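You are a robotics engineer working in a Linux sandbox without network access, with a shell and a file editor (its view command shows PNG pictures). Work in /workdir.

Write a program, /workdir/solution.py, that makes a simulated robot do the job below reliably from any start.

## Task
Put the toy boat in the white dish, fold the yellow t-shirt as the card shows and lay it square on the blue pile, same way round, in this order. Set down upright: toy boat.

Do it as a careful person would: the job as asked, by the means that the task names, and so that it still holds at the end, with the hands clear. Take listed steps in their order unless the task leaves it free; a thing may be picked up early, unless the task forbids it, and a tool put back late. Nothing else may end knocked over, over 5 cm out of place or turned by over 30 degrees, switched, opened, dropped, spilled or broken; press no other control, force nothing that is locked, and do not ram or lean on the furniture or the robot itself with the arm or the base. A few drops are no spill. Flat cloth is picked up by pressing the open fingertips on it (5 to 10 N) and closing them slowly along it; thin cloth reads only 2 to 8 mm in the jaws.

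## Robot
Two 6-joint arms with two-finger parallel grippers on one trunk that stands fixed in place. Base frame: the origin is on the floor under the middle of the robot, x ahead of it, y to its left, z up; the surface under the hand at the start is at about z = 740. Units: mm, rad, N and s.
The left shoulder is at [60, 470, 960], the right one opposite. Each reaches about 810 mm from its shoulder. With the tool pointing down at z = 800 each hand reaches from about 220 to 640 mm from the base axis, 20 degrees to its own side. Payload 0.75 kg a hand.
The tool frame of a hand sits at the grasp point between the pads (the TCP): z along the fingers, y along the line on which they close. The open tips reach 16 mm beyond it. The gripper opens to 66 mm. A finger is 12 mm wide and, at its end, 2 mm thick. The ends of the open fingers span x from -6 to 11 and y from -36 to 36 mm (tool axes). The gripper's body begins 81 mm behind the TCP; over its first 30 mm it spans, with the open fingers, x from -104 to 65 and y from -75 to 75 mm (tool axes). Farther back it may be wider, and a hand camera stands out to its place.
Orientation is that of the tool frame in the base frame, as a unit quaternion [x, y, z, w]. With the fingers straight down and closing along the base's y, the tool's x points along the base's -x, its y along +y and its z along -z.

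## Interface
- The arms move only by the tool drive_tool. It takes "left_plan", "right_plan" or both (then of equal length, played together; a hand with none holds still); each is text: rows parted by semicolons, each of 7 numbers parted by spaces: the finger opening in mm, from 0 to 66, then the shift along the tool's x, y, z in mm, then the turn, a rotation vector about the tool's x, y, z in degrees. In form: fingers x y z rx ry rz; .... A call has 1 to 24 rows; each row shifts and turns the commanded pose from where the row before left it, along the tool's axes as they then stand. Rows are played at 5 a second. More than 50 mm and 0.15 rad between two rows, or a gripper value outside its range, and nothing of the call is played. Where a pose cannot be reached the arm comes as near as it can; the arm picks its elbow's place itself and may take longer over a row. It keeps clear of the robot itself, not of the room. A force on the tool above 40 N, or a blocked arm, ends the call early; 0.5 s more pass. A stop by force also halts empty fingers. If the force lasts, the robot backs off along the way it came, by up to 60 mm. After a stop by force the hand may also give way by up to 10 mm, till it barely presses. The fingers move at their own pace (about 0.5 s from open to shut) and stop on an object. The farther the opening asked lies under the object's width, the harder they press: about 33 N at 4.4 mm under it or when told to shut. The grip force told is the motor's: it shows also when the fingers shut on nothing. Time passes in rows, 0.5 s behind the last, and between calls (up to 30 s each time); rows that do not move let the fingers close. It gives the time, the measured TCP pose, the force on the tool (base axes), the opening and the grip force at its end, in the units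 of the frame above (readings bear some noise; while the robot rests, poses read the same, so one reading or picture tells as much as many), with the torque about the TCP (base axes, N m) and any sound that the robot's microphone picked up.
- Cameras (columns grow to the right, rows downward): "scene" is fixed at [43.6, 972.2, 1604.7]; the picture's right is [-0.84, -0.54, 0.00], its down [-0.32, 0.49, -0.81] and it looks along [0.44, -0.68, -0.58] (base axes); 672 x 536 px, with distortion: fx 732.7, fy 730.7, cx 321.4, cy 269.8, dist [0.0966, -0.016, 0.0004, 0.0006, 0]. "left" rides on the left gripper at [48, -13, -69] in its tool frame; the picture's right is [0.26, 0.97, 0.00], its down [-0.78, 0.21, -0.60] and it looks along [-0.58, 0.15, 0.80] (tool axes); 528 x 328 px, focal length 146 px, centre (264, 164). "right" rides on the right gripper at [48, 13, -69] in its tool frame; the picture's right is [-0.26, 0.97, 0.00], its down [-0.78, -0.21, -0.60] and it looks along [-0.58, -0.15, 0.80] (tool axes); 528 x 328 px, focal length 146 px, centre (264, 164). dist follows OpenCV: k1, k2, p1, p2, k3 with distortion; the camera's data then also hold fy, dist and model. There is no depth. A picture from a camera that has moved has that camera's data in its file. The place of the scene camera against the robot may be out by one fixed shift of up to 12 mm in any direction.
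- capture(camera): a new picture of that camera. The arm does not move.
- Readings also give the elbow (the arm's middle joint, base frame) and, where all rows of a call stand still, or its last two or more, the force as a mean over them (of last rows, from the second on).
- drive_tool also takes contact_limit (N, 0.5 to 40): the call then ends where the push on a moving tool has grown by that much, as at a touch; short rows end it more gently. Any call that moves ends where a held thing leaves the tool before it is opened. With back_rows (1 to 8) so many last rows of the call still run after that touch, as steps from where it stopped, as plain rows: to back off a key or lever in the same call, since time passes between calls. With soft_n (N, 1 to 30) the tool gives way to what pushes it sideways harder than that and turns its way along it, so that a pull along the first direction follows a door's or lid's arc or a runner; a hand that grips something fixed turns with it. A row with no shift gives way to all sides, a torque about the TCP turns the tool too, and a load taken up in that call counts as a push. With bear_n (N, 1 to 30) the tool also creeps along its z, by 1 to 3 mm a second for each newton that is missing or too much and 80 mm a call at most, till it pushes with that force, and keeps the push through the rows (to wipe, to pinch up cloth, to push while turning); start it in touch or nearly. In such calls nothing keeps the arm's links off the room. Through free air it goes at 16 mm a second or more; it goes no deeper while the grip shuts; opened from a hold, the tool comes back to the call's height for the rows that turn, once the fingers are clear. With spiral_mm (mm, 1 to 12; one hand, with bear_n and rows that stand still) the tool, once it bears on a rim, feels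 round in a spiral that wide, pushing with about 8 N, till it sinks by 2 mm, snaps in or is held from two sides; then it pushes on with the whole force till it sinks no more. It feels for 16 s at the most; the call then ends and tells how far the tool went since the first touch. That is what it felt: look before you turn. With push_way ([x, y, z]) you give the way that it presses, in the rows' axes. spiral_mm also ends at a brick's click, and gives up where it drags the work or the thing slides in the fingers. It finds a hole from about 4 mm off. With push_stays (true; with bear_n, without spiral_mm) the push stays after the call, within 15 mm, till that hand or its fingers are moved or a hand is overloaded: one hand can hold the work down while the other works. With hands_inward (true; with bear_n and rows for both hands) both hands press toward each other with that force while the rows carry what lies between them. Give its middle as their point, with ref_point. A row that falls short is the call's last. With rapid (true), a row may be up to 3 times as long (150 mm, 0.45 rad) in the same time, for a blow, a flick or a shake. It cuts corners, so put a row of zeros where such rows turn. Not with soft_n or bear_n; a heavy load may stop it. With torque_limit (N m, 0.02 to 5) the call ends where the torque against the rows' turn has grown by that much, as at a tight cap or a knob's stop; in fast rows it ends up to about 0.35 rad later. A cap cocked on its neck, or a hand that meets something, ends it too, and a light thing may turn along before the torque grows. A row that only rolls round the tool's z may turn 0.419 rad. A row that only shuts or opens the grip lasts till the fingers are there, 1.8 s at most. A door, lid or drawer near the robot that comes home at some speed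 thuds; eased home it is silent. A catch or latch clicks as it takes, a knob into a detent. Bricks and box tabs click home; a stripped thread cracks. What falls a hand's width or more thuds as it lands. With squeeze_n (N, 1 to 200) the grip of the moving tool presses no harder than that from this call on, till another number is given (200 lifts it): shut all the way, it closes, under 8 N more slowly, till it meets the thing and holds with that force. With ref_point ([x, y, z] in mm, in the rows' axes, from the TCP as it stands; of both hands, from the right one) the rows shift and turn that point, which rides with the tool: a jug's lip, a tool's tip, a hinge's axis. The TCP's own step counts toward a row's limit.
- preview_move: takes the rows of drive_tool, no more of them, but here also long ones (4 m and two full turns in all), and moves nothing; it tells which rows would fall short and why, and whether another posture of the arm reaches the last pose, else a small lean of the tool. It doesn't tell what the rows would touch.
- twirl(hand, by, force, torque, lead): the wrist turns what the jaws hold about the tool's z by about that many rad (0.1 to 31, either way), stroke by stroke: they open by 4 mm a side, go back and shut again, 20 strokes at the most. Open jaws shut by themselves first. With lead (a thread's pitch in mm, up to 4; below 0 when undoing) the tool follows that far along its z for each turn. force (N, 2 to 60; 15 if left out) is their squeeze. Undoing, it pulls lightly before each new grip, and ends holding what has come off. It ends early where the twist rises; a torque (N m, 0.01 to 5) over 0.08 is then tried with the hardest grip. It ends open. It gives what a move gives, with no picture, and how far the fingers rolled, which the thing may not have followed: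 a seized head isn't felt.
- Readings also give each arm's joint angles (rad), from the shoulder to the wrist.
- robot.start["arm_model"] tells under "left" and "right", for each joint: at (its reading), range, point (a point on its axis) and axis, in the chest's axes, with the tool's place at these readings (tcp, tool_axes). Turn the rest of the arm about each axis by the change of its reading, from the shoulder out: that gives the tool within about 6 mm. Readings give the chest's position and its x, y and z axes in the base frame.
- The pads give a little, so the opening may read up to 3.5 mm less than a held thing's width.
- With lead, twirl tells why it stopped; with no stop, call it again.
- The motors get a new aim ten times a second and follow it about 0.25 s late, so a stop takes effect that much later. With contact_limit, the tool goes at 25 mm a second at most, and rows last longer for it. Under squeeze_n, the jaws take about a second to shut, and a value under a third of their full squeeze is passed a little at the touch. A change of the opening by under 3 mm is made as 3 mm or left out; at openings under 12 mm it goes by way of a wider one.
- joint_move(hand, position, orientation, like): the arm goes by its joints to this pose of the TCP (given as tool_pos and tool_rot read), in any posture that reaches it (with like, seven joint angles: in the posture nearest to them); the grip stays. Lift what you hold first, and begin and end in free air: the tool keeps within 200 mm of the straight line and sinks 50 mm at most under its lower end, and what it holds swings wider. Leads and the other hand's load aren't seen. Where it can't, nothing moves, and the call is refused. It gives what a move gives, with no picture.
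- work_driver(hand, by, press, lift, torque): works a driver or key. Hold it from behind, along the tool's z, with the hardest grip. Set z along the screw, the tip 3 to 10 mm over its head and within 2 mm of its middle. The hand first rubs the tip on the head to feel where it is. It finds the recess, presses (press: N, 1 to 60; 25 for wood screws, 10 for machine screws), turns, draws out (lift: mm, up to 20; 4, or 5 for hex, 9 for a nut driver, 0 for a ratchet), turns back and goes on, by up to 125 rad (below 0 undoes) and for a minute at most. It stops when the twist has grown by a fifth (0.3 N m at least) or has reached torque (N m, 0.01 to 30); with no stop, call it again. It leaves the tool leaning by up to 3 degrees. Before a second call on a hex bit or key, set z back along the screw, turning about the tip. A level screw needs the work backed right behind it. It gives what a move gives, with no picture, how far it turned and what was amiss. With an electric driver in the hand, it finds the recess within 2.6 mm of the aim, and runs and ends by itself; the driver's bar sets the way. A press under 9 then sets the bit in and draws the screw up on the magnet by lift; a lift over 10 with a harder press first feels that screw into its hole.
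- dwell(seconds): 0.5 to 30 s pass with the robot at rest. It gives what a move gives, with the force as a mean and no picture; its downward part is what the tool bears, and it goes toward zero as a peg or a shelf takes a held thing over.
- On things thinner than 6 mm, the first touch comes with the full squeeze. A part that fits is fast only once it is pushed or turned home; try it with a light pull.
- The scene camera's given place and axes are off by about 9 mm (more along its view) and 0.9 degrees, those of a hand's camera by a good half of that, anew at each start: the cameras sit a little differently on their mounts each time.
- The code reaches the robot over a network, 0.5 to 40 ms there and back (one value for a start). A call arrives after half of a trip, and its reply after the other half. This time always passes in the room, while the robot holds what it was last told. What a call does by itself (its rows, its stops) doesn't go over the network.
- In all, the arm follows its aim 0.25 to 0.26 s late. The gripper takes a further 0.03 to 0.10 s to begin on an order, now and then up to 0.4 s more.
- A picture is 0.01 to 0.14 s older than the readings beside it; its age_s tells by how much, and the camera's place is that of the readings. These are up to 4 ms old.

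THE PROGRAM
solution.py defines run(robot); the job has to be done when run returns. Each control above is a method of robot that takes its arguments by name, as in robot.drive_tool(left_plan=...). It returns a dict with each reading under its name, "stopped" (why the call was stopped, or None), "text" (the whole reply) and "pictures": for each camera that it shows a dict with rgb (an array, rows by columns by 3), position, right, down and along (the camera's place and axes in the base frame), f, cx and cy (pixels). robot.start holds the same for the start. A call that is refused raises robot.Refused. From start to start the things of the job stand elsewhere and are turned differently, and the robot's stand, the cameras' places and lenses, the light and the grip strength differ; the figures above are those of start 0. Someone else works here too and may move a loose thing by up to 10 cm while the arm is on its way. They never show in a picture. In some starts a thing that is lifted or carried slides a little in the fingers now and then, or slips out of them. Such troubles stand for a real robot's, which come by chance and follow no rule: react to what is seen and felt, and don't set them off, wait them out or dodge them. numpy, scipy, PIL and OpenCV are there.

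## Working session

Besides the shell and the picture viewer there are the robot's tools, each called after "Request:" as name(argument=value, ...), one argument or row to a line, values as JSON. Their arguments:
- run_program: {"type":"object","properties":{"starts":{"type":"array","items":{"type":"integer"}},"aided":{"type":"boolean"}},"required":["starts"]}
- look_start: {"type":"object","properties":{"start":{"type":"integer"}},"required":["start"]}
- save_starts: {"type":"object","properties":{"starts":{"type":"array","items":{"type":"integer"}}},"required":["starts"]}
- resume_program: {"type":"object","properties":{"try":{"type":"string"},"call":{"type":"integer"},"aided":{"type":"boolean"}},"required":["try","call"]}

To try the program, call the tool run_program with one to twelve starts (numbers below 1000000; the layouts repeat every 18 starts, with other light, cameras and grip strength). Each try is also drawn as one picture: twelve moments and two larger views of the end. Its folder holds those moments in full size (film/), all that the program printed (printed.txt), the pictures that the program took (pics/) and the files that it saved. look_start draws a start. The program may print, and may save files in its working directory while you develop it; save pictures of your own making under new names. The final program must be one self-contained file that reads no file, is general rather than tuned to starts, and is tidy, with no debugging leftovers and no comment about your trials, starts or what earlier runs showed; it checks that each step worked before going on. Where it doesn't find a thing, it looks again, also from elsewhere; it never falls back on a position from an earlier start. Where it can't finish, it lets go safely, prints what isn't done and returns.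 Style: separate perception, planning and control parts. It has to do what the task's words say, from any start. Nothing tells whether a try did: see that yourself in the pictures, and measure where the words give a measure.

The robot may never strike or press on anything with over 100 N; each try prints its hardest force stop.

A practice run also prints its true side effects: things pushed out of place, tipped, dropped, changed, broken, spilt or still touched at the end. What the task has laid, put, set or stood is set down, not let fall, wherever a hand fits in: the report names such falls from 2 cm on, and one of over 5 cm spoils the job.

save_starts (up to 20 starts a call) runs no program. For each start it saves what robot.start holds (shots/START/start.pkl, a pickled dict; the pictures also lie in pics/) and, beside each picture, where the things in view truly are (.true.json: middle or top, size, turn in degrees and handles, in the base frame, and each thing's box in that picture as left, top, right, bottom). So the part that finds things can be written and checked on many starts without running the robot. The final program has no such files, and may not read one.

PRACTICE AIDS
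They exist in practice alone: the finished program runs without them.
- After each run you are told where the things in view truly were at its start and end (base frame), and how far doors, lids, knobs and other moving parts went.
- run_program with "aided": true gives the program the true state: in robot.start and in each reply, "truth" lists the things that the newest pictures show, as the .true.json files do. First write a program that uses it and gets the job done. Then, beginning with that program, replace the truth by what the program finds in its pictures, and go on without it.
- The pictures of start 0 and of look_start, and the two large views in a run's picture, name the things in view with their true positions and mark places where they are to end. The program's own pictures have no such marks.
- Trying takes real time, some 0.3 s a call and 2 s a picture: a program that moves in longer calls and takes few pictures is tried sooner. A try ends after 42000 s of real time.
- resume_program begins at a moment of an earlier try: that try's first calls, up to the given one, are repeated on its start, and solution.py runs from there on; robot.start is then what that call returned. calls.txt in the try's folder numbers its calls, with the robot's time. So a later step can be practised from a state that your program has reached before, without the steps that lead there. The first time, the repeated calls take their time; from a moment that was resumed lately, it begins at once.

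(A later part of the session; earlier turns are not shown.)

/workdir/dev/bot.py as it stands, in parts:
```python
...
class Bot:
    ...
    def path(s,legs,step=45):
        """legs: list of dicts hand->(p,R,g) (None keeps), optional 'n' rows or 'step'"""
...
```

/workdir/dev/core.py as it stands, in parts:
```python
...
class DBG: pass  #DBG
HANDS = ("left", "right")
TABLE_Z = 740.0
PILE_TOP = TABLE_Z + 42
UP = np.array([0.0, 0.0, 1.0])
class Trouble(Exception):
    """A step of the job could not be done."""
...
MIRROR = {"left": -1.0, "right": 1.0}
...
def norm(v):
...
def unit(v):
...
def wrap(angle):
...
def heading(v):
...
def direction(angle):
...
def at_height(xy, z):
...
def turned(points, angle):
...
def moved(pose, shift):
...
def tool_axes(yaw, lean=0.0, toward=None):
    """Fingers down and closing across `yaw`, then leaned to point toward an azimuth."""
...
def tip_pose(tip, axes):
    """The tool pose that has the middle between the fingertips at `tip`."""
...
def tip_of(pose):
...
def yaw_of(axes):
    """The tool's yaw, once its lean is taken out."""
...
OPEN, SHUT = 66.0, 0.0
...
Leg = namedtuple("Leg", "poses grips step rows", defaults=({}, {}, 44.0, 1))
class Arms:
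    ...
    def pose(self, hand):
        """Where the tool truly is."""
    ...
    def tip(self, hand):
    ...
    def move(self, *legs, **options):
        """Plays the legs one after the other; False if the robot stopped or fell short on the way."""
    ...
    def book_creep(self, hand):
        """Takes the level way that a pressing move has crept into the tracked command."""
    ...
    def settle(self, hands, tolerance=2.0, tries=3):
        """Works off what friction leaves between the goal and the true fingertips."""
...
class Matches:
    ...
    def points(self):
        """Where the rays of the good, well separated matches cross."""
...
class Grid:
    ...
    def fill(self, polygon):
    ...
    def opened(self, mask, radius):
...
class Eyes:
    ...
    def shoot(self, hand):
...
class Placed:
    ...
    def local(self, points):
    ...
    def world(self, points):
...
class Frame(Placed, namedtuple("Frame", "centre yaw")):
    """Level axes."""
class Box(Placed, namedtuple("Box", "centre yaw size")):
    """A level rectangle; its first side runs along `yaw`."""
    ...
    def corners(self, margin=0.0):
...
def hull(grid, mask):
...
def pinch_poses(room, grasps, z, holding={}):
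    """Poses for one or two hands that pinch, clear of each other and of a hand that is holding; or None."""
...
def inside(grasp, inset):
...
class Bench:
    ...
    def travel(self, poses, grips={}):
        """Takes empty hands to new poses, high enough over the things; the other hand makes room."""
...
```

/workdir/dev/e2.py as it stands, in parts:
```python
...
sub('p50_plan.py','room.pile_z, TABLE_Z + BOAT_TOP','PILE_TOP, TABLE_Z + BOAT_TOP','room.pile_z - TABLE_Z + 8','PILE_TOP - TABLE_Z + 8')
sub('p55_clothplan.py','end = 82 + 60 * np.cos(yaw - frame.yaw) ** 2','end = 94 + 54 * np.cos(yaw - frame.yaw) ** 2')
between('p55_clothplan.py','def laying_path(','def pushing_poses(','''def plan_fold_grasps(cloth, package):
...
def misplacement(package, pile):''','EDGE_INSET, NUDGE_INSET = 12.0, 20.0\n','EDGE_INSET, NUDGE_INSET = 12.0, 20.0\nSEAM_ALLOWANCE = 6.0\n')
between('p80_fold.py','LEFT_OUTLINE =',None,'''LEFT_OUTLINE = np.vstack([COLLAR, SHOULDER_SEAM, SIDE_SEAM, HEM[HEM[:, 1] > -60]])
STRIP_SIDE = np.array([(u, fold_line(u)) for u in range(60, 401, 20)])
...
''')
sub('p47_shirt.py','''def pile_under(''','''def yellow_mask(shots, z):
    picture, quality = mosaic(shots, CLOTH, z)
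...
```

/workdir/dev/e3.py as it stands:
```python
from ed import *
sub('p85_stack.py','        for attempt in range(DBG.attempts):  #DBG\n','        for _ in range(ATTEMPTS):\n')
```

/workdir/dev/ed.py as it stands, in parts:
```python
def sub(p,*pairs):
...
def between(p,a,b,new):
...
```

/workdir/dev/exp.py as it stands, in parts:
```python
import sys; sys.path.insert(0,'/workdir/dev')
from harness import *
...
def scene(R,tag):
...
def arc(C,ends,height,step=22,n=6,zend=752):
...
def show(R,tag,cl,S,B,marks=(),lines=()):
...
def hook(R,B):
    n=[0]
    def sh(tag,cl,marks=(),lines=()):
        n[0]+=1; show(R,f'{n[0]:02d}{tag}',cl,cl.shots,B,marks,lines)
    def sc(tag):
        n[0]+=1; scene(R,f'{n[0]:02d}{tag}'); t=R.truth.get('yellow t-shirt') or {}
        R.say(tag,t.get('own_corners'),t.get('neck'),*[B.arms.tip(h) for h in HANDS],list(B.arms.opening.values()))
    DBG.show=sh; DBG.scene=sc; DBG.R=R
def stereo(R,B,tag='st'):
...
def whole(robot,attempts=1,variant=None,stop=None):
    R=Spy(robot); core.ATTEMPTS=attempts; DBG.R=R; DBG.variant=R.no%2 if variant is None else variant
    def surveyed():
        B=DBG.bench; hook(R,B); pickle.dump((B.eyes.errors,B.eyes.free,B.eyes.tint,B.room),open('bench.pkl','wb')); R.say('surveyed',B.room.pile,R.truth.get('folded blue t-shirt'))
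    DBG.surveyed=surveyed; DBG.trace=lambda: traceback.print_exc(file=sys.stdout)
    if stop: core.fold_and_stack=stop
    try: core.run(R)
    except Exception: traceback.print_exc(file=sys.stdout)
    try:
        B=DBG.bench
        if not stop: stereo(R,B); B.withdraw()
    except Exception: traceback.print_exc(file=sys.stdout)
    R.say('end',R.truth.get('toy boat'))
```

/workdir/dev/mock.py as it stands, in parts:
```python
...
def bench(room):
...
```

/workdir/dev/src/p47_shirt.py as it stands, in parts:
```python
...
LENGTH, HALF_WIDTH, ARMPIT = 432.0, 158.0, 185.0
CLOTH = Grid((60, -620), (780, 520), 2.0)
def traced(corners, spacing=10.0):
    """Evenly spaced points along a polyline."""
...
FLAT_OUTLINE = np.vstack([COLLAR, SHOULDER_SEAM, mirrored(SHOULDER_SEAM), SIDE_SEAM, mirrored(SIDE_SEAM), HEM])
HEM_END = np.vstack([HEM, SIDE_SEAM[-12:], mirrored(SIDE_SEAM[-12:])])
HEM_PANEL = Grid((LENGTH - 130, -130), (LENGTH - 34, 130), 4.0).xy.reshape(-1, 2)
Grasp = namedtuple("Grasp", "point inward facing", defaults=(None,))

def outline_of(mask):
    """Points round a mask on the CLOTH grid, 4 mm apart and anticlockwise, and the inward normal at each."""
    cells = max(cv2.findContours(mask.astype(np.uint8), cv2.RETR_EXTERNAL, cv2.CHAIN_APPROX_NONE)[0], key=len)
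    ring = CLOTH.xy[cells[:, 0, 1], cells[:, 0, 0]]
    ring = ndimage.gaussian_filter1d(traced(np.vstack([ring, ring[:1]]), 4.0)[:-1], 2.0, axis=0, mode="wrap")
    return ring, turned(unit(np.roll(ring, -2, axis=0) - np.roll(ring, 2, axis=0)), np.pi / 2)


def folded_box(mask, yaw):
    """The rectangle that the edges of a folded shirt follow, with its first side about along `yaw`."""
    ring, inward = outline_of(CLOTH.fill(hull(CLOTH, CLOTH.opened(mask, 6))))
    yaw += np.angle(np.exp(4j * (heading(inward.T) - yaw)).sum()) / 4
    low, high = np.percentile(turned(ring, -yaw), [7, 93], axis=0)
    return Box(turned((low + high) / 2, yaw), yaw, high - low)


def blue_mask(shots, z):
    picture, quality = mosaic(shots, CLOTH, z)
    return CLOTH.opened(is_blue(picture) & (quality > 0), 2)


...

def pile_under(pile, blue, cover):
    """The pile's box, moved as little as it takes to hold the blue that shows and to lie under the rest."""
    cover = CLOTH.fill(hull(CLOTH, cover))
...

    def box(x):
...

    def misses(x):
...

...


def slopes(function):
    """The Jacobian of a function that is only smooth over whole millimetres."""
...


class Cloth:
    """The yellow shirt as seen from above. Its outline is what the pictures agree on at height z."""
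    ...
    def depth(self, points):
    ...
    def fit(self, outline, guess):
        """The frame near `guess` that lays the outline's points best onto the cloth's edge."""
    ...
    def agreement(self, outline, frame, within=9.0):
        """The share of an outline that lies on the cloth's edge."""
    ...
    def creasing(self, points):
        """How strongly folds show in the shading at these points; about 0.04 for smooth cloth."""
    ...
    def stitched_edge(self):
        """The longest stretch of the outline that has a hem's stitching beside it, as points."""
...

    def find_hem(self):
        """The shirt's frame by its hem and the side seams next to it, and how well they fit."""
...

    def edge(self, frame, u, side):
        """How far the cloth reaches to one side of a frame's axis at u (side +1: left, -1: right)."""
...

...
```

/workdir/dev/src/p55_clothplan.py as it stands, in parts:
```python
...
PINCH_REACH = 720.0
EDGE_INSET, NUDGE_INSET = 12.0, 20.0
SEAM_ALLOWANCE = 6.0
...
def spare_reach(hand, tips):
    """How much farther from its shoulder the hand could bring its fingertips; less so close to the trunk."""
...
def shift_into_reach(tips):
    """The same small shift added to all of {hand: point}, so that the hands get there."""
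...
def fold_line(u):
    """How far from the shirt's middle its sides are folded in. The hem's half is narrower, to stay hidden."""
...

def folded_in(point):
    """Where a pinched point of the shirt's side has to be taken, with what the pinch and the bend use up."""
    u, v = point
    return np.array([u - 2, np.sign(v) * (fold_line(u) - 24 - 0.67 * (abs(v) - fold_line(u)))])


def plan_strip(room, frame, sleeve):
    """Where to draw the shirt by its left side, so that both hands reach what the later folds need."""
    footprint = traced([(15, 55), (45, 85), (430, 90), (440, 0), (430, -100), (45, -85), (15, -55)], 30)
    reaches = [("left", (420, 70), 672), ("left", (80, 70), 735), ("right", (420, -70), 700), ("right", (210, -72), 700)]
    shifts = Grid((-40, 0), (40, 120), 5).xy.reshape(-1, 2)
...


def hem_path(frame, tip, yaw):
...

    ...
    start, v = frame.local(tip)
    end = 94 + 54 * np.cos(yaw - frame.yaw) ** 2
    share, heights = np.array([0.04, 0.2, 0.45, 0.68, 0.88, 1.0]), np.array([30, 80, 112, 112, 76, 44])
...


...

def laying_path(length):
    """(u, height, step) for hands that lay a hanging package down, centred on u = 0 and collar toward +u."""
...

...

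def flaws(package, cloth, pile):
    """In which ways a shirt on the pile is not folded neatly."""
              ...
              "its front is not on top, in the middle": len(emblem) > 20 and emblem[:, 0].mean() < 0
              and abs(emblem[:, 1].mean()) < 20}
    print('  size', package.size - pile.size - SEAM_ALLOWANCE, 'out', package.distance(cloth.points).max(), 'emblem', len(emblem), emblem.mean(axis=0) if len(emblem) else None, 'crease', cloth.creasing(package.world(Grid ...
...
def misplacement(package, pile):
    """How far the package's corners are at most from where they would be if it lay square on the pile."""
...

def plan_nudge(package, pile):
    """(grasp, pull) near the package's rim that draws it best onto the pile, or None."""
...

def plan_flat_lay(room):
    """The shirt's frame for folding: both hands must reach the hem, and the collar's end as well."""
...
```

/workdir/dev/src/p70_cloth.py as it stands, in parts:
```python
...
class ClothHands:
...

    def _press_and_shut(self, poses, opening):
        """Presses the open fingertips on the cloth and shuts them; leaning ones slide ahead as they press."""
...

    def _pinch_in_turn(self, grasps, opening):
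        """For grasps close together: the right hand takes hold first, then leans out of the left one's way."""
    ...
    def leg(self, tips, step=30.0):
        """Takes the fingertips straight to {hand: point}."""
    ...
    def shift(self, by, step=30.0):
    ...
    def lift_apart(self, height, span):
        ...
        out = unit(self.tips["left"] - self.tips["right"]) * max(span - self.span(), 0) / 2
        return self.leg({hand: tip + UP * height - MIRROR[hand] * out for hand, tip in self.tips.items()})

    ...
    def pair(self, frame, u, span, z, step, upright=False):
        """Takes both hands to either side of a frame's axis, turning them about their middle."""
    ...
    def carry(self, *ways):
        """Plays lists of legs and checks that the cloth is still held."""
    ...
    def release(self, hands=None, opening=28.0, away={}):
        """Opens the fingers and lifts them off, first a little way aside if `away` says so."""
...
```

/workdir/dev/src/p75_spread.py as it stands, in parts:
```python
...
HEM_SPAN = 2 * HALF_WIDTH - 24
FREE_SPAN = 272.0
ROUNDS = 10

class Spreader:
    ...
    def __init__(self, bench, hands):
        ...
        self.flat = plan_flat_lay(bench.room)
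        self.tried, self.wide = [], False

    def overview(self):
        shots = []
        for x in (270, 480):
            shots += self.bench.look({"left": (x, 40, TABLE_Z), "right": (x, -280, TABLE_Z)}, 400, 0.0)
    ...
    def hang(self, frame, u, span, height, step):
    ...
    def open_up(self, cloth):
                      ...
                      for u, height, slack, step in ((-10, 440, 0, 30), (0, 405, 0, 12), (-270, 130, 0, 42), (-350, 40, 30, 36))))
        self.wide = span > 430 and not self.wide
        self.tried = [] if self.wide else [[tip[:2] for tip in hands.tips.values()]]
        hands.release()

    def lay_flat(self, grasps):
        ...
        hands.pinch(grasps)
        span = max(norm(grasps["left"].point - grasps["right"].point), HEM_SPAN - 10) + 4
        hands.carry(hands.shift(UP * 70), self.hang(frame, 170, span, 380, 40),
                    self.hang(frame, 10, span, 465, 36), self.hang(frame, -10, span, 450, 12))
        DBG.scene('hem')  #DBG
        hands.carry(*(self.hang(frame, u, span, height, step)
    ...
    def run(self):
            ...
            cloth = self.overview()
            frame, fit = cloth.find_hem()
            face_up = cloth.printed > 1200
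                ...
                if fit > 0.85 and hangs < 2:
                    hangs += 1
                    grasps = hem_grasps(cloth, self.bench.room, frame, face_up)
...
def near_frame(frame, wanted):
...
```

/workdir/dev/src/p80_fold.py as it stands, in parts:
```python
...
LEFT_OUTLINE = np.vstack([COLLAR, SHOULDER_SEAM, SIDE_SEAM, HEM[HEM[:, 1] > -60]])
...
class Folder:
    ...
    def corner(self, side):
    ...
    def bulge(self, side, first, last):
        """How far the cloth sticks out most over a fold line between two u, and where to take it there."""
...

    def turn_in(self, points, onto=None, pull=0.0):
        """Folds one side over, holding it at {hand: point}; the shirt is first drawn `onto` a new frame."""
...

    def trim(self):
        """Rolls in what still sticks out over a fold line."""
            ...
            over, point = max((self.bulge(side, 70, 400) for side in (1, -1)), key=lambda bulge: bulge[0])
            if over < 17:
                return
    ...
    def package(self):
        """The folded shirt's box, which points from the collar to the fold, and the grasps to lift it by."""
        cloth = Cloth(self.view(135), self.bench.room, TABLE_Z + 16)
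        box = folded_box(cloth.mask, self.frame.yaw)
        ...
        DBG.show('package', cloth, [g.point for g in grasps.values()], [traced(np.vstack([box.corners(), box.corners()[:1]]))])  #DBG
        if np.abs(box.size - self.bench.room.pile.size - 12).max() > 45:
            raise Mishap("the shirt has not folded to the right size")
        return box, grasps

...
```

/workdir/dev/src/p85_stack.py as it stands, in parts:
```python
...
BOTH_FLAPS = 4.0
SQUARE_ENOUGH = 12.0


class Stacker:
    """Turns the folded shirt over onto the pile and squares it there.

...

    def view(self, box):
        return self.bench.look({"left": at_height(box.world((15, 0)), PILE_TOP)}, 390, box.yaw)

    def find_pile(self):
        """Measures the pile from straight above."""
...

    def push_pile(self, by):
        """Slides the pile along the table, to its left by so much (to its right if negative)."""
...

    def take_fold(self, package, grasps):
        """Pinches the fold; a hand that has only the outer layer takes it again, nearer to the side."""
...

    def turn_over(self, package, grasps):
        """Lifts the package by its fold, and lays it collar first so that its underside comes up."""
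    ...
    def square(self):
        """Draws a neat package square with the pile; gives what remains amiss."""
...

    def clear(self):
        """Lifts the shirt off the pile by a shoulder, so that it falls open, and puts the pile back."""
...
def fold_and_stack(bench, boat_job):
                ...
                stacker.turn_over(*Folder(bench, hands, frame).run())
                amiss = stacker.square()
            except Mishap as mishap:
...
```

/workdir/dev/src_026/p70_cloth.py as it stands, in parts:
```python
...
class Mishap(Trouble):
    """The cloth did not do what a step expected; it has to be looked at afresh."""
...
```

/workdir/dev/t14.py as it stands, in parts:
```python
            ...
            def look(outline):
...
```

```bash
cd /workdir/dev; cp -r src src_028; cat ed.py; cat > /tmp/e1.py <<'E'
import sys; sys.path.insert(0,'/workdir/dev')
from ed import *
# ---- perception
between('p47_shirt.py','def folded_box','def blue_mask','''def folded_box(mask, yaw):
    """The rectangle that the edges of a folded shirt follow, with its long sides about along `yaw`."""
    ring, inward = outline_of(CLOTH.fill(hull(CLOTH, CLOTH.opened(mask, 6))))
    for _ in range(3):
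        askew = wrap(2 * (heading(inward.T) - yaw) + np.pi) / 2
        yaw += np.average(askew, weights=np.exp(-(askew / 0.3) ** 2))
    low, high = np.percentile(turned(ring, -yaw), [7, 93], axis=0)
    return Box(turned((low + high) / 2, yaw), yaw, high - low)


''')
between('p47_shirt.py','def pile_under','def slopes','')
between('p47_shirt.py','    def find_hem','    def edge','''    def fitted_hem(self):
        """The shirt's frame by the outline of a smooth hem and the side seams next to it, or None."""
        best, best_score = None, 0.85
        for (a, _, _), (b, _, _) in itertools.permutations(self.tips(), 2):
            if 1.6 * HALF_WIDTH < norm(a - b) < 2.2 * HALF_WIDTH:
                frame = hem_frame(a, b)
                score = np.mean(self.depth(frame.world(HEM_PANEL)) > 0) ** 2
                if score > 0.6:
                    frame = self.fit(HEM_END, frame)
                    score *= self.agreement(HEM_END, frame, 14.0) * min(0.06 / self.creasing(frame.world(HEM_PANEL)), 1)
                    if score > best_score:
                        best, best_score = frame, score
        return best

    def stitched_hem(self):
        """The shirt's frame by stitching that runs from one corner to another, farther than on a cuff; or None."""
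        stitches, tips = self.stitched_edge(), np.array([tip for tip, _, _ in self.tips()])
        if len(stitches) < 45 or len(tips) < 2:
            return None
        gaps = norm(tips[:, None] - stitches[[-1, 0]])
        left, right = tips[gaps.argmin(axis=0)]
        return hem_frame(left, right) if gaps.min(axis=0).max() < 90 and 215 < norm(left - right) < 345 else None

''')
sub('p47_shirt.py','def outline_of(mask):','''def hem_frame(left, right):
    """The frame of a shirt with the hem's corners at these points."""
    yaw = heading(left - right) - np.pi / 2
    return Frame((left + right) / 2 - LENGTH * direction(yaw), yaw)


def outline_of(mask):''')
# ---- planning
sub('p55_clothplan.py','EDGE_INSET, NUDGE_INSET = 12.0, 20.0','EDGE_INSET = 12.0\nFOLD_AT = 210.0',
 '''def folded_in(point):
    """Where a pinched point of the shirt's side has to be taken, with what the pinch and the bend use up."""
    u, v = point
    return np.array([u - 2, np.sign(v) * (fold_line(u) - 24 - 0.67 * (abs(v) - fold_line(u)))])''',
 '''def folded_in(point, short):
    """Where a pinched point of the shirt's side has to be taken, with what the pinch and the bend use up."""
    u, v = point
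    return np.array([u - 2, np.sign(v) * (fold_line(u) - 26 - 0.44 * (abs(v) - fold_line(u)) + short)])''',
 '("left", (80, 70), 735)','("left", (45, 64), 740)',
 '    end = 94 + 54 * np.cos(yaw - frame.yaw) ** 2','    end = 2 * (FOLD_AT + 16 + 30 * np.cos(yaw - frame.yaw) ** 2) - start')
between('p55_clothplan.py','def laying_path','def flaws','''def laying_paths(grips):
    """For each hand, the (u, v, height) on the pile that lay the hanging package down taut, collar first.

    `grips` tells how far from the collar, and how far to the left of its middle, each hand holds it.
    """
    collar = 6 + (np.mean([length for length, _ in grips.values()]) + 34) / 2
    paths = {}
    for hand, (length, v) in grips.items():
        first, last = collar - 9, collar - length
        paths[hand] = np.array([(first, v, length + 36), (first - 3, v, length), ((first + last) / 2, v, length / 2 + 12),
                                (last + 16, v, 42), (last, v, 14)])
    return paths


def over_pile(pile, points):
    return np.concatenate([pile.world(points[..., :2]), PILE_TOP + points[..., 2:]], axis=-1)


def plan_pile_place(pile, paths):
    """The pile, shifted to its right as far as it takes for both hands to follow their paths over it."""
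    for aside in np.arange(0.0, 240.0, 4.0):
        place = pile._replace(centre=pile.world((0, -aside)))
        if all(spare_reach(hand, over_pile(place, path)).min() >= 0 for hand, path in paths.items()):
            return place
    raise Trouble("the pile is out of reach")


def pushing_poses(pile, place):
    """First and last pose of two spread fingertips that push the pile sideways to a place, and square with it."""
    way = np.sign(pile.local(place.centre)[1])
    axes = tool_axes(place.yaw - np.pi / 2, -0.35 * way)
    touch = -way * (pile.size[1] / 2 + 11)
    return [tip_pose(at_height(point, TABLE_Z + 13), axes)
            for point in (pile.world((4, touch - 26 * way)), place.world((4, touch + 4 * way)))]


''')
between('p55_clothplan.py','def plan_nudge','def plan_flat_lay','')
# ---- cloth handling
between('p70_cloth.py','    def _press_and_shut','    def _pinch_in_turn','''    def _press_and_shut(self, poses, opening, firmly):
        """Presses the open fingertips on the cloth and shuts them; leaning ones slide ahead as they press."""
        arms = self.arms
        poses = {hand: moved(pose, at_height(pose.R[:, 2], 0) * -15) for hand, pose in poses.items()}
        self.bench.travel({h: moved(pose, UP * 45) for h, pose in poses.items()}, dict.fromkeys(poses, opening))
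        arms.move(Leg({h: moved(pose, UP * 16) for h, pose in poses.items()}, step=15))
        if any(arms.tip(hand)[2] > tip_of(pose)[2] + 32 for hand, pose in poses.items()):
            raise Mishap("something is in the fingers' way")
        arms.settle(list(poses), tries=1)
        arms.move(Leg({h: moved(pose, -UP * 2) for h, pose in poses.items()}, step=9))
        arms.move(Leg(grips=dict.fromkeys(poses, opening), rows=4), bear_n=10.0 if firmly else 7.0)
        t0 = arms.time  #DBG
        steps = np.linspace(opening, SHUT, int(np.ceil(opening / (6 if firmly else 9))) + 1)[1:]
        easing = 0.4 if firmly else 1.1
        arms.move(*(Leg({h: moved(pose, UP * (easing * k - 1)) for h, pose in poses.items()}, dict.fromkeys(poses, grip))
                    for k, grip in enumerate([*steps, SHUT])))
        print('  shut %.1f' % (arms.time - t0), *[(h, arms.opening[h], arms.robot.last[h + '_grasp_force'], tip_of(poses[h]), arms.tip(h) - tip_of(poses[h]), round(np.degrees(yaw_of(poses[h].R))), round(np.degrees(np.arccos(-poses[h].R[2, 2])))) for h in poses], 'FIRM' * firmly)  #DBG
        for hand in poses:
            arms.book_creep(hand)
            self.tips[hand], self.axes[hand] = tip_of(arms.goal[hand]), arms.goal[hand].R
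        self.bench.busy = set(self.tips)

    def pinch(self, grasps, opening=32.0, z=TABLE_Z):
        """Pinches up cloth with each hand at its grasp; one that stays empty tries harder, and a little elsewhere."""
        for inset, turn in ((0.0, 0.0), (10.0, 0.5), (22.0, -0.5)):
            todo = {hand: inside(grasp._replace(inward=grasp.inward + turn), inset)
                    for hand, grasp in grasps.items() if hand not in self.tips}
            poses = pinch_poses(self.bench.room, todo, z, {hand: self.arms.goal[hand] for hand in self.tips})
            if poses is None and len(todo) == 2:
                return self._pinch_in_turn(grasps, opening)
            if poses is None:
                raise Mishap("the cloth is out of reach")
            self._press_and_shut(poses, min(opening + inset, OPEN), firmly=inset > 0)
            empty = [hand for hand in poses if self.arms.opening[hand] < 1.0]
            if not empty:
                return
            self.release(empty)
        raise Mishap("the fingers don't catch the cloth")

''')
sub('p70_cloth.py','        return self.leg({hand: tip + UP * height - MIRROR[hand] * out for hand, tip in self.tips.items()})',
 '        return self.leg(shift_into_reach({hand: tip + UP * height - MIRROR[hand] * out for hand, tip in self.tips.items()}))')
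# ---- spreading
sub('p75_spread.py','ROUNDS = 10','ROUNDS = 16','self.tried, self.wide = [], False','self.tried = []','for x in (270, 480):','for x in (275, 505):',
 '''        self.wide = span > 430 and not self.wide
        self.tried = [] if self.wide else [[tip[:2] for tip in hands.tips.values()]]
''','''        self.tried = [[tip[:2] for tip in hands.tips.values()]]
''','''        span = max(norm(grasps["left"].point - grasps["right"].point), HEM_SPAN - 10) + 4
        hands.carry(hands.shift(UP * 70), self.hang(frame, 170, span, 380, 40),
                    self.hang(frame, 10, span, 465, 36), self.hang(frame, -10, span, 450, 12))
''','''        apart = norm(grasps["left"].point - grasps["right"].point)
        span = np.clip(HEM_SPAN - 10, apart, 1.25 * apart) + 4
        if DBG.lift_first:  #DBG
            here = hem_frame(grasps["left"].point, grasps["right"].point)  #DBG
            hands.carry(hands.shift(UP * 70), self.hang(here, LENGTH - 130, span, 330, 40), self.hang(here, LENGTH - 130, span, 500, 36), self.hang(frame, 10, span, 500, 36), self.hang(frame, -10, span, 450, 12))  #DBG
        else:  #DBG
            hands.carry(hands.shift(UP * 70), self.hang(frame, 170, span, 380, 40), self.hang(frame, 10, span, 465, 36), self.hang(frame, -10, span, 450, 12))  #DBG
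''')
between('p75_spread.py','            frame, fit = cloth.find_hem()','                    hangs += 1','''            face_up, whole = cloth.printed > 1200, cloth.fit(FLAT_OUTLINE, self.flat)
            print('whole', whole, round(cloth.agreement(FLAT_OUTLINE, whole), 2), near_frame(whole, self.flat))  #DBG
            if not face_up and cloth.agreement(FLAT_OUTLINE, whole) > 0.8 and near_frame(whole, self.flat):
                DBG.show('flat', cloth, [], [whole.world(FLAT_OUTLINE)])  #DBG
                return whole
            frame = cloth.fitted_hem() or cloth.stitched_hem()
            print('hem fit', 'F' if cloth.fitted_hem() else 'S' if frame else '-', frame, 'print', cloth.printed)  #DBG
            try:
                if frame and hangs < 3:
''')
# ---- folding
between('p80_fold.py','    def turn_in','    def trim','''    def turn_in(self, points, onto=None, short=0.0, high=0.0):
        """Folds one side over, holding it at {hand: point}; the shirt is first drawn `onto` a new frame."""
        hands, frame = self.hands, self.frame
        side = np.sign(next(iter(points.values()))[1])
        hands.pinch({hand: Grasp(frame.world(point), frame.yaw - side * np.pi / 2) for hand, point in points.items()})
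        if onto is not None:
            self.frame = frame = onto
            hands.carry(hands.leg({hand: at_height(frame.world(point), TABLE_Z + 15) for hand, point in points.items()}, 16))
        ends = {hand: frame.world(folded_in(point, short)) for hand, point in points.items()}
        print('turn in', points, {hand: folded_in(point, short) for hand, point in points.items()})  #DBG
        heights = {hand: max(0.72 * (abs(v) - fold_line(u)), 45) + high for hand, (u, v) in points.items()}
        hands.carry(hands.arc(ends, heights, TABLE_Z + 13))
        hands.release(opening=24, away=dict.fromkeys(points, turned((0, -10 * side), frame.yaw)))

    def sides(self):
        """The right side, which only the right hand reaches, in two goes; the left with both hands."""
        self.look(FLAT_OUTLINE)
        if DBG.variant == 0:  #DBG
            self.turn_in({"right": self.corner(-1)}, short=26)  #DBG
        elif DBG.variant == 1:  #DBG
            self.turn_in({"right": np.array([350, EDGE_INSET - self.cloth.edge(self.frame, 350, -1)])}, short=6)  #DBG
        else:  #DBG
            self.turn_in({"right": self.corner(-1)}, short=20, high=55)  #DBG
        self.look(LEFT_OUTLINE)
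        self.turn_in({"right": self.sleeve(-1)})
        self.look(LEFT_OUTLINE)
        over, point = self.bulge(-1, 370, 400)
        if over > 20:
            self.turn_in({"right": point})
            self.look(LEFT_OUTLINE)
        sleeve = self.sleeve(1)
        self.turn_in({"right": sleeve, "left": self.corner(1)}, plan_strip(self.bench.room, self.frame, sleeve))

''')
sub('p80_fold.py','if over < 17:','if over < 20:',"""the grasps to lift it by.\"\"\"
        cloth = Cloth(self.view(135)""","""the grasps to lift it by.\"\"\"
        cloth = Cloth(self.view(50) + self.view(150)""",
 "        if np.abs(box.size - self.bench.room.pile.size - 12).max() > 45:","        if np.abs(box.size - self.bench.room.pile.size - (-15, 10)).max() > 45:",
 "        return box, grasps","        return box, grasps, {hand: (self.frame.local(grasp.point)[0] - 3, box.local(grasp.point)[1] - 4 * MIRROR[hand])\n                             for hand, grasp in grasps.items()}")
# ---- stacking
between('p85_stack.py','    def view(self, box)','    def find_pile','''    def view(self, box):
        return [shot for u in (-50, 45) for shot in self.bench.look({"left": at_height(box.world((u, 0)), PILE_TOP)}, 390, box.yaw)]

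''')
between('p85_stack.py','    def push_pile','    def take_fold','''    def push_pile(self, place):
        """Slides the pile sideways along the table."""
        arms, room = self.arms, self.bench.room
        self.home = self.home or room.pile
        first, last = pushing_poses(room.pile, place)
        self.bench.travel({"left": moved(first, UP * 90)}, {"left": OPEN})
        arms.move(Leg({"left": moved(first, UP * 6)}, step=25))
        arms.settle(["left"], tries=1)
        arms.move(Leg({"left": first}), Leg({"left": last}, step=10))
        print('pushed', room.pile.local(place.centre), arms.tip('left') - tip_of(last), arms.force['left'])  #DBG
        back = moved(last, unit(first.p - last.p) * 26)
        arms.move(Leg({"left": back}, step=20), Leg({"left": moved(back, UP * 100)}))
        self.bench.room = room._replace(pile=place)

    def fetch_pile(self, paths):
        self.find_pile()
        for _ in range(3):
            pile = self.bench.room.pile
            place = plan_pile_place(pile, paths)
            if norm(place.centre - pile.centre) < 7:
                return
            self.push_pile(place._replace(centre=place.world((0, -10))))
            self.find_pile()

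    def return_pile(self):
        if self.home is not None and abs(self.bench.room.pile.local(self.home.centre)[1]) > 15:
            self.push_pile(self.home)

''')
between('p85_stack.py','    def turn_over','    def clear','''    def turn_over(self, package, grasps, grips):
        """Lifts the package by its fold, and lays it collar first so that its underside comes up."""
        hands, paths = self.hands, laying_paths(grips)
        self.fetch_pile(paths)
        self.take_fold(package, grasps)
        pile = self.bench.room.pile
        (first, _, height), span = (paths["left"][0] + paths["right"][0]) / 2, grips["left"][1] - grips["right"][1]
        hands.carry(hands.pair(package, 0, span, TABLE_Z + height - 45, 22), hands.pair(package, -30, span, PILE_TOP + height, 22))
        print('hanging', self.arms.opening, grips)  #DBG
        hands.carry(hands.pair(pile, first, span, PILE_TOP + height, 34),
                    hands.leg({hand: over_pile(pile, paths[hand][0]) for hand in HANDS}))
        DBG.scene('over'); DBG.hands('over')  #DBG
        for k, step in enumerate((12, 22, 22, 14), 1):
            hands.carry(hands.leg({hand: over_pile(pile, paths[hand][k]) for hand in HANDS}, step))
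            if k == 2: DBG.scene('mid'); DBG.hands('mid')  #DBG
        self.arms.settle(HANDS, 5.0, 1)
        print('laid', *[(self.arms.tip(h) - hands.tips[h], self.arms.opening[h]) for h in HANDS])  #DBG
        hands.release(opening=50, away=dict.fromkeys(HANDS, turned((-6, 0), pile.yaw)))

    def inspect(self):
        """What is amiss with the shirt on the pile."""
        pile = self.bench.room.pile
        cloth = Cloth(self.view(pile), self.bench.room, PILE_TOP + 16)
        package = folded_box(cloth.mask, pile.yaw)
        print('on pile', package, pile, 'off', pile.local(package.centre), round(np.degrees(package.yaw - pile.yaw), 1), round(misplacement(package, pile), 1))  #DBG
        DBG.show('pile', cloth, [], [traced(np.vstack([b.corners(), b.corners()[:1]])) for b in (package, pile)])  #DBG
        return flaws(package, cloth, pile)

''')
sub('p85_stack.py','SQUARE_ENOUGH = 12.0\n','','amiss = stacker.square()','amiss = stacker.inspect()','onto the pile and squares it there.','onto the pile.')
sub('p55_clothplan.py','''              and abs(emblem[:, 1].mean()) < 20}''','''              and abs(emblem[:, 1].mean()) < 20,
              "it doesn't lie square on the pile": misplacement(package, pile) < 19}''')
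sub('../exp.py',"    DBG.show=sh; DBG.scene=sc; DBG.R=R","""    def hs(tag):
        S=[B.eyes.shoot(h) for h in HANDS]; pickle.dump((S,R.truth.get('yellow t-shirt'),B.room),open(f'h_{tag}.pkl','wb'))
    DBG.show=sh; DBG.scene=sc; DBG.R=R; DBG.hands=hs""","DBG.variant=R.no%2 if variant is None else variant","DBG.variant=R.no%3 if variant is None else variant; DBG.lift_first=R.no%2")
E
python3 /tmp/e1.py && python3 build.py && cat t14.py | head -70
```

```text
def sub(p,*pairs):
    p='/workdir/dev/src/'+p; s=open(p).read()
    for a,b in zip(pairs[::2],pairs[1::2]):
        assert a in s,(p,a[:60]); s=s.replace(a,b,1)
    open(p,'w').write(s)
def between(p,a,b,new):
    p='/workdir/dev/src/'+p; s=open(p).read(); i=s.index(a); j=s.index(b,i) if b else len(s)
    open(p,'w').write(s[:i]+new+s[j:])
from mock import *
rng=np.random.default_rng(int(sys.argv[1]) if len(sys.argv)>1 else 0)
for s,(room,heap) in rooms.items():
    R,B,C=bench(room); o=io.StringIO(); err=''; t0=time.time(); DBG.variant=s%2
    with contextlib.redirect_stdout(o):
        try:
            S=Spreader(B,C); f=S.flat; f=Frame(f.centre+rng.normal(0,8,2)+(8,-12),f.yaw+rng.normal(0.03,0.03))
            F=Folder(B,C,f)
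            def look(outline):
                F.view(90); F.view(340)
                F.cloth=fake(F.frame.world(SHIRT_FOOTPRINT if outline is not STRIP_OUTLINE else [(0,93),(432,80),(432,-80),(0,-93),(100,-115),(150,-93)][:4]))
            F.look=look; F.sides(); F.trim(); F.hem(); F.view(135); f=F.frame
            box=Box(f.world((116,0)),f.yaw,V(232,182)); g=plan_fold_grasps(fake(box.corners()),box); K=Stacker(B,C); K.find_pile=lambda: K.view(B.room.pile); K.turn_over(box,g); K.view(B.room.pile)
            d=B.room.pile.local(K.home.centre)[1] if K.home else 0
            p=B.room.pile; core.yellow_mask=lambda *a,it=iter([CLOTH.fill(p.corners())]): next(it,np.zeros(CLOTH.shape,bool))
            K.clear(); B.withdraw()
            err=' off %.0f'%d+''.join(l for l in o.getvalue().splitlines() if 'again' in l)
        except Exception as e: err=' '.join(l.split(', in ')[-1] for l in traceback.format_exc().splitlines() if ', in ' in l)+repr(e)+o.getvalue()[-200:]
    print(s,f.centre,round(np.degrees(f.yaw)),'t %.0f held %.0f near %.0f'%(R.t,R.held,min(hand_gap(*p.values()) for p in R.trace)),round(time.time()-t0,1),err)
```

```bash
cd /workdir/dev; ls; wc -l src/*.py; cat t14.py; cat exp.py
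```

```text
__pycache__
bot.py
build.py
cl.py
core.py
e1.py
e2.py
e3.py
ed.py
exp.py
final.py
fitm.py
fold1.py
fr.py
fric.py
fric2.py
harness.py
kin.py
lay1.py
mm.py
mock.py
mont.py
o.sh
pst.py
pst2.py
pst3.py
rnd.py
rooms.pkl
rooms.py
sfm.py
src
src_026
src_028
t1.py
t10.py
t11.py
t12.py
t13.py
t14.py
t15.py
t16.py
t17.py
t18.py
t2.py
t3.py
t4.py
t5.py
t6.py
t7.py
t8.py
t9.py
tcal.py
tmos.py
viz.py
    34 src/p00_head.py
   216 src/p10_kin.py
   155 src/p20_control.py
   118 src/p30_calib.py
   119 src/p40_see.py
   195 src/p45_find.py
   183 src/p47_shirt.py
   180 src/p50_plan.py
   212 src/p55_clothplan.py
   195 src/p60_job.py
   139 src/p70_cloth.py
   130 src/p75_spread.py
   120 src/p80_fold.py
   170 src/p85_stack.py
  2166 total
from mock import *
rng=np.random.default_rng(int(sys.argv[1]) if len(sys.argv)>1 else 0)
for s,(room,heap) in rooms.items():
    R,B,C=bench(room); o=io.StringIO(); err=''; t0=time.time(); DBG.variant=s%2
    with contextlib.redirect_stdout(o):
        try:
            S=Spreader(B,C); f=S.flat; f=Frame(f.centre+rng.normal(0,8,2)+(8,-12),f.yaw+rng.normal(0.03,0.03))
            F=Folder(B,C,f)
            def look(outline):
                F.view(90); F.view(340)
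                F.cloth=fake(F.frame.world(SHIRT_FOOTPRINT if outline is not STRIP_OUTLINE else [(0,93),(432,80),(432,-80),(0,-93),(100,-115),(150,-93)][:4]))
            F.look=look; F.sides(); F.trim(); F.hem(); F.view(135); f=F.frame
            box=Box(f.world((116,0)),f.yaw,V(232,182)); g=plan_fold_grasps(fake(box.corners()),box); K=Stacker(B,C); K.find_pile=lambda: K.view(B.room.pile); K.turn_over(box,g); K.view(B.room.pile)
            d=B.room.pile.local(K.home.centre)[1] if K.home else 0
            p=B.room.pile; core.yellow_mask=lambda *a,it=iter([CLOTH.fill(p.corners())]): next(it,np.zeros(CLOTH.shape,bool))
            K.clear(); B.withdraw()
            err=' off %.0f'%d+''.join(l for l in o.getvalue().splitlines() if 'again' in l)
        except Exception as e: err=' '.join(l.split(', in ')[-1] for l in traceback.format_exc().splitlines() if ', in ' in l)+repr(e)+o.getvalue()[-200:]
    print(s,f.centre,round(np.degrees(f.yaw)),'t %.0f held %.0f near %.0f'%(R.t,R.held,min(hand_gap(*p.values()) for p in R.trace)),round(time.time()-t0,1),err)
import sys; sys.path.insert(0,'/workdir/dev')
from harness import *
from core import *
from viz import *
import traceback,core
class _Room:
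    def __new__(c,*a): return Room(*(a[:3]+a[-1:]))
class _U(pickle.Unpickler):
    def find_class(s,m,n): return _Room if n=='Room' else super().find_class(m,n)
def unp(f): return _U(open(f,'rb')).load()
WORK=Grid((120,-460),(720,480),1.25)
def overview(B,R,tag,c=-140,z=745):
    S=[]
    for x in (250,490):
        S+=B.look({'left':np.array([x,c+150,z]),'right':np.array([x,c-150,z])},400,0.0)
    save(B,R,tag,S,z); return S
def save(B,R,tag,S,z=745):
    m,q=mosaic(S,WORK,z); im=top(m,scale=170); axes(im,WORK); t=R.truth.get('yellow t-shirt')
    if t:
        for i,p in enumerate(t['own_corners']): dot(im,WORK,p,t=str(i))
        dot(im,WORK,t['neck'],t='n')
    cv2.imwrite(f'm_{tag}.png',im)
    slim=[]
    for s in S:
        import copy; s=copy.copy(s); s.colour=s.colour.astype(np.float16); s.free=s.free.astype(np.float16); slim.append(s)
    pickle.dump((slim,t,B.room),open(f's_{tag}.pkl','wb'))
    R.say(tag,{k:v for k,v in (t or {}).items() if k not in('box','name','corners')})
def scene(R,tag):
    p=R.capture(camera='scene')['pictures']['scene']; cv2.imwrite(f'v_{tag}.png',np.asarray(p['rgb'])[...,::-1])
def prefix(robot,boat=True):
    R=Spy(robot); B=Bench(R); S=B.survey(); pickle.dump(B.dump+(R.truth,),open('survey.pkl','wb')); R.say('surveyed')
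    pickle.dump((B.eyes.errors,B.eyes.free,B.eyes.tint,B.room),open('bench.pkl','wb'))
    if boat:
        try: BoatJob(B,S).run()
        except Exception: traceback.print_exc(file=sys.stdout)
        R.say('boat done',R.truth.get('toy boat'))
    return R,B,S
def keys(R):
    t=R.truth['yellow t-shirt']; return np.array(t['own_corners']),np.array(t['neck']),np.array(t['centre'])

def resumed(robot,src):
    R=Spy(robot); R.start=R.dwell(seconds=0.5); B=Bench(R)
    E,free,tint,B.room=unp(f'/workdir/runs/{src}/bench.pkl'); pickle.dump((E,free,tint,B.room),open('bench.pkl','wb'))
    B.arms.set_offsets({h:E[h][:6] for h in HANDS}); ey=Eyes.__new__(Eyes); ey.arms,ey.errors,ey.free,ey.tint=B.arms,E,free,tint; B.eyes=ey
    R.capture(camera='left'); R.capture(camera='right')
    return R,B,ClothHands(B)
def two(x,y,s,z): return {'left':np.array([x,y+s/2,z],float),'right':np.array([x,y-s/2,z],float)}
def arc(C,ends,height,step=22,n=6,zend=752):
    t=C.tips(); L=[]
    for a in np.linspace(0,np.pi,n+1)[1:]:
        L.append(C.leg({h:at_height(t[h][:2]+(ends[h][:2]-t[h][:2])*(1-np.cos(a))/2,745+(zend-745)*min(1,2*a/np.pi)+(height[h] if isinstance(height,dict) else height)*np.sin(a)) for h in ends},step))
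    return L
def near(B,R,tag,p=(400,-150),hand='right'):
    S=B.look({hand:np.array([p[0]-110,p[1],745.])},400,0.0)+B.look({hand:np.array([p[0]+110,p[1],745.])},400,0.0); save(B,R,tag,S); return S
def ymask(S,grid=WORK,z=748):
    m,q=mosaic(S,grid,z); return ndimage.binary_fill_holes(largest(grid.closed(grid.opened(is_yellow(m)&(q>0),3),4)))
def one(B,R,tag,p,d=330,hand='right',z=748):
    S=B.look({hand:at_height(p,745.)},d,0.0); save(B,R,tag,S,z); return S
V=lambda *a: np.array(a,float)
RUN=int(os.getcwd().split('/')[-1].split('_')[0]) if '_start' in os.getcwd() else 0
def show(R,tag,cl,S,B,marks=(),lines=()):
    G=Grid((120,-520),(720,420),1.5) if 'pile' not in tag and tag!='st' else Grid(B.room.pile.centre-(160,250),B.room.pile.centre+(160,250),0.8); m,q=mosaic(S,G,cl.z if hasattr(cl,'z') else 750); im=top(m,scale=170); axes(im,G); t=R.truth.get('yellow t-shirt')
    if t:
        for i,p in enumerate(t['own_corners']): dot(im,G,p,t=str(i))
        dot(im,G,t['neck'],t='n')
    for p in marks: dot(im,G,p,(255,0,0),3)
    for L in lines:
        for p in L: dot(im,G,p,(0,150,0),1)
    cv2.imwrite(f'm_{tag}.png',im); import copy; slim=[]
    for s in S:
        s=copy.copy(s); s.colour=s.colour.astype(np.float16); s.free=s.free.astype(np.float16); slim.append(s)
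    pickle.dump((slim,t,B.room),open(f's_{tag}.pkl','wb'))
    R.say(tag,*[(t or {}).get(k) for k in('own_corners','neck','top_z')])
def load(f):
    S,t,room=unp(f'/workdir/runs/{f}.pkl')
    for s in S: s.colour=s.colour.astype(np.float32); s.free=s.free.astype(np.float32)
    return S,t,room

def hook(R,B):
    n=[0]
    def sh(tag,cl,marks=(),lines=()):
        n[0]+=1; show(R,f'{n[0]:02d}{tag}',cl,cl.shots,B,marks,lines)
    def sc(tag):
        n[0]+=1; scene(R,f'{n[0]:02d}{tag}'); t=R.truth.get('yellow t-shirt') or {}
        R.say(tag,t.get('own_corners'),t.get('neck'),*[B.arms.tip(h) for h in HANDS],list(B.arms.opening.values()))
    def hs(tag):
        S=[B.eyes.shoot(h) for h in HANDS]; pickle.dump((S,R.truth.get('yellow t-shirt'),B.room),open(f'h_{tag}.pkl','wb'))
    DBG.show=sh; DBG.scene=sc; DBG.R=R; DBG.hands=hs
def stereo(R,B,tag='st'):
    p=B.room.pile; S=[]
    for u,v,dyaw in ((-70,60,0),(-70,-60,0),(0,0,0),(-110,0,0)):
        S+=B.look({'left':at_height(p.world((u,v)),800.)},290,p.yaw+dyaw)
    show(R,tag,None,S,B); R.say('pile',R.truth.get('folded blue t-shirt'))

def whole(robot,attempts=1,variant=None,stop=None):
    R=Spy(robot); core.ATTEMPTS=attempts; DBG.R=R; DBG.variant=R.no%3 if variant is None else variant; DBG.lift_first=R.no%2
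    def surveyed():
        B=DBG.bench; hook(R,B); pickle.dump((B.eyes.errors,B.eyes.free,B.eyes.tint,B.room),open('bench.pkl','wb')); R.say('surveyed',B.room.pile,R.truth.get('folded blue t-shirt'))
    DBG.surveyed=surveyed; DBG.trace=lambda: traceback.print_exc(file=sys.stdout)
    if stop: core.fold_and_stack=stop
    try: core.run(R)
    except Exception: traceback.print_exc(file=sys.stdout)
    try:
        B=DBG.bench
        if not stop: stereo(R,B); B.withdraw()
    except Exception: traceback.print_exc(file=sys.stdout)
    R.say('end',R.truth.get('toy boat'))
```

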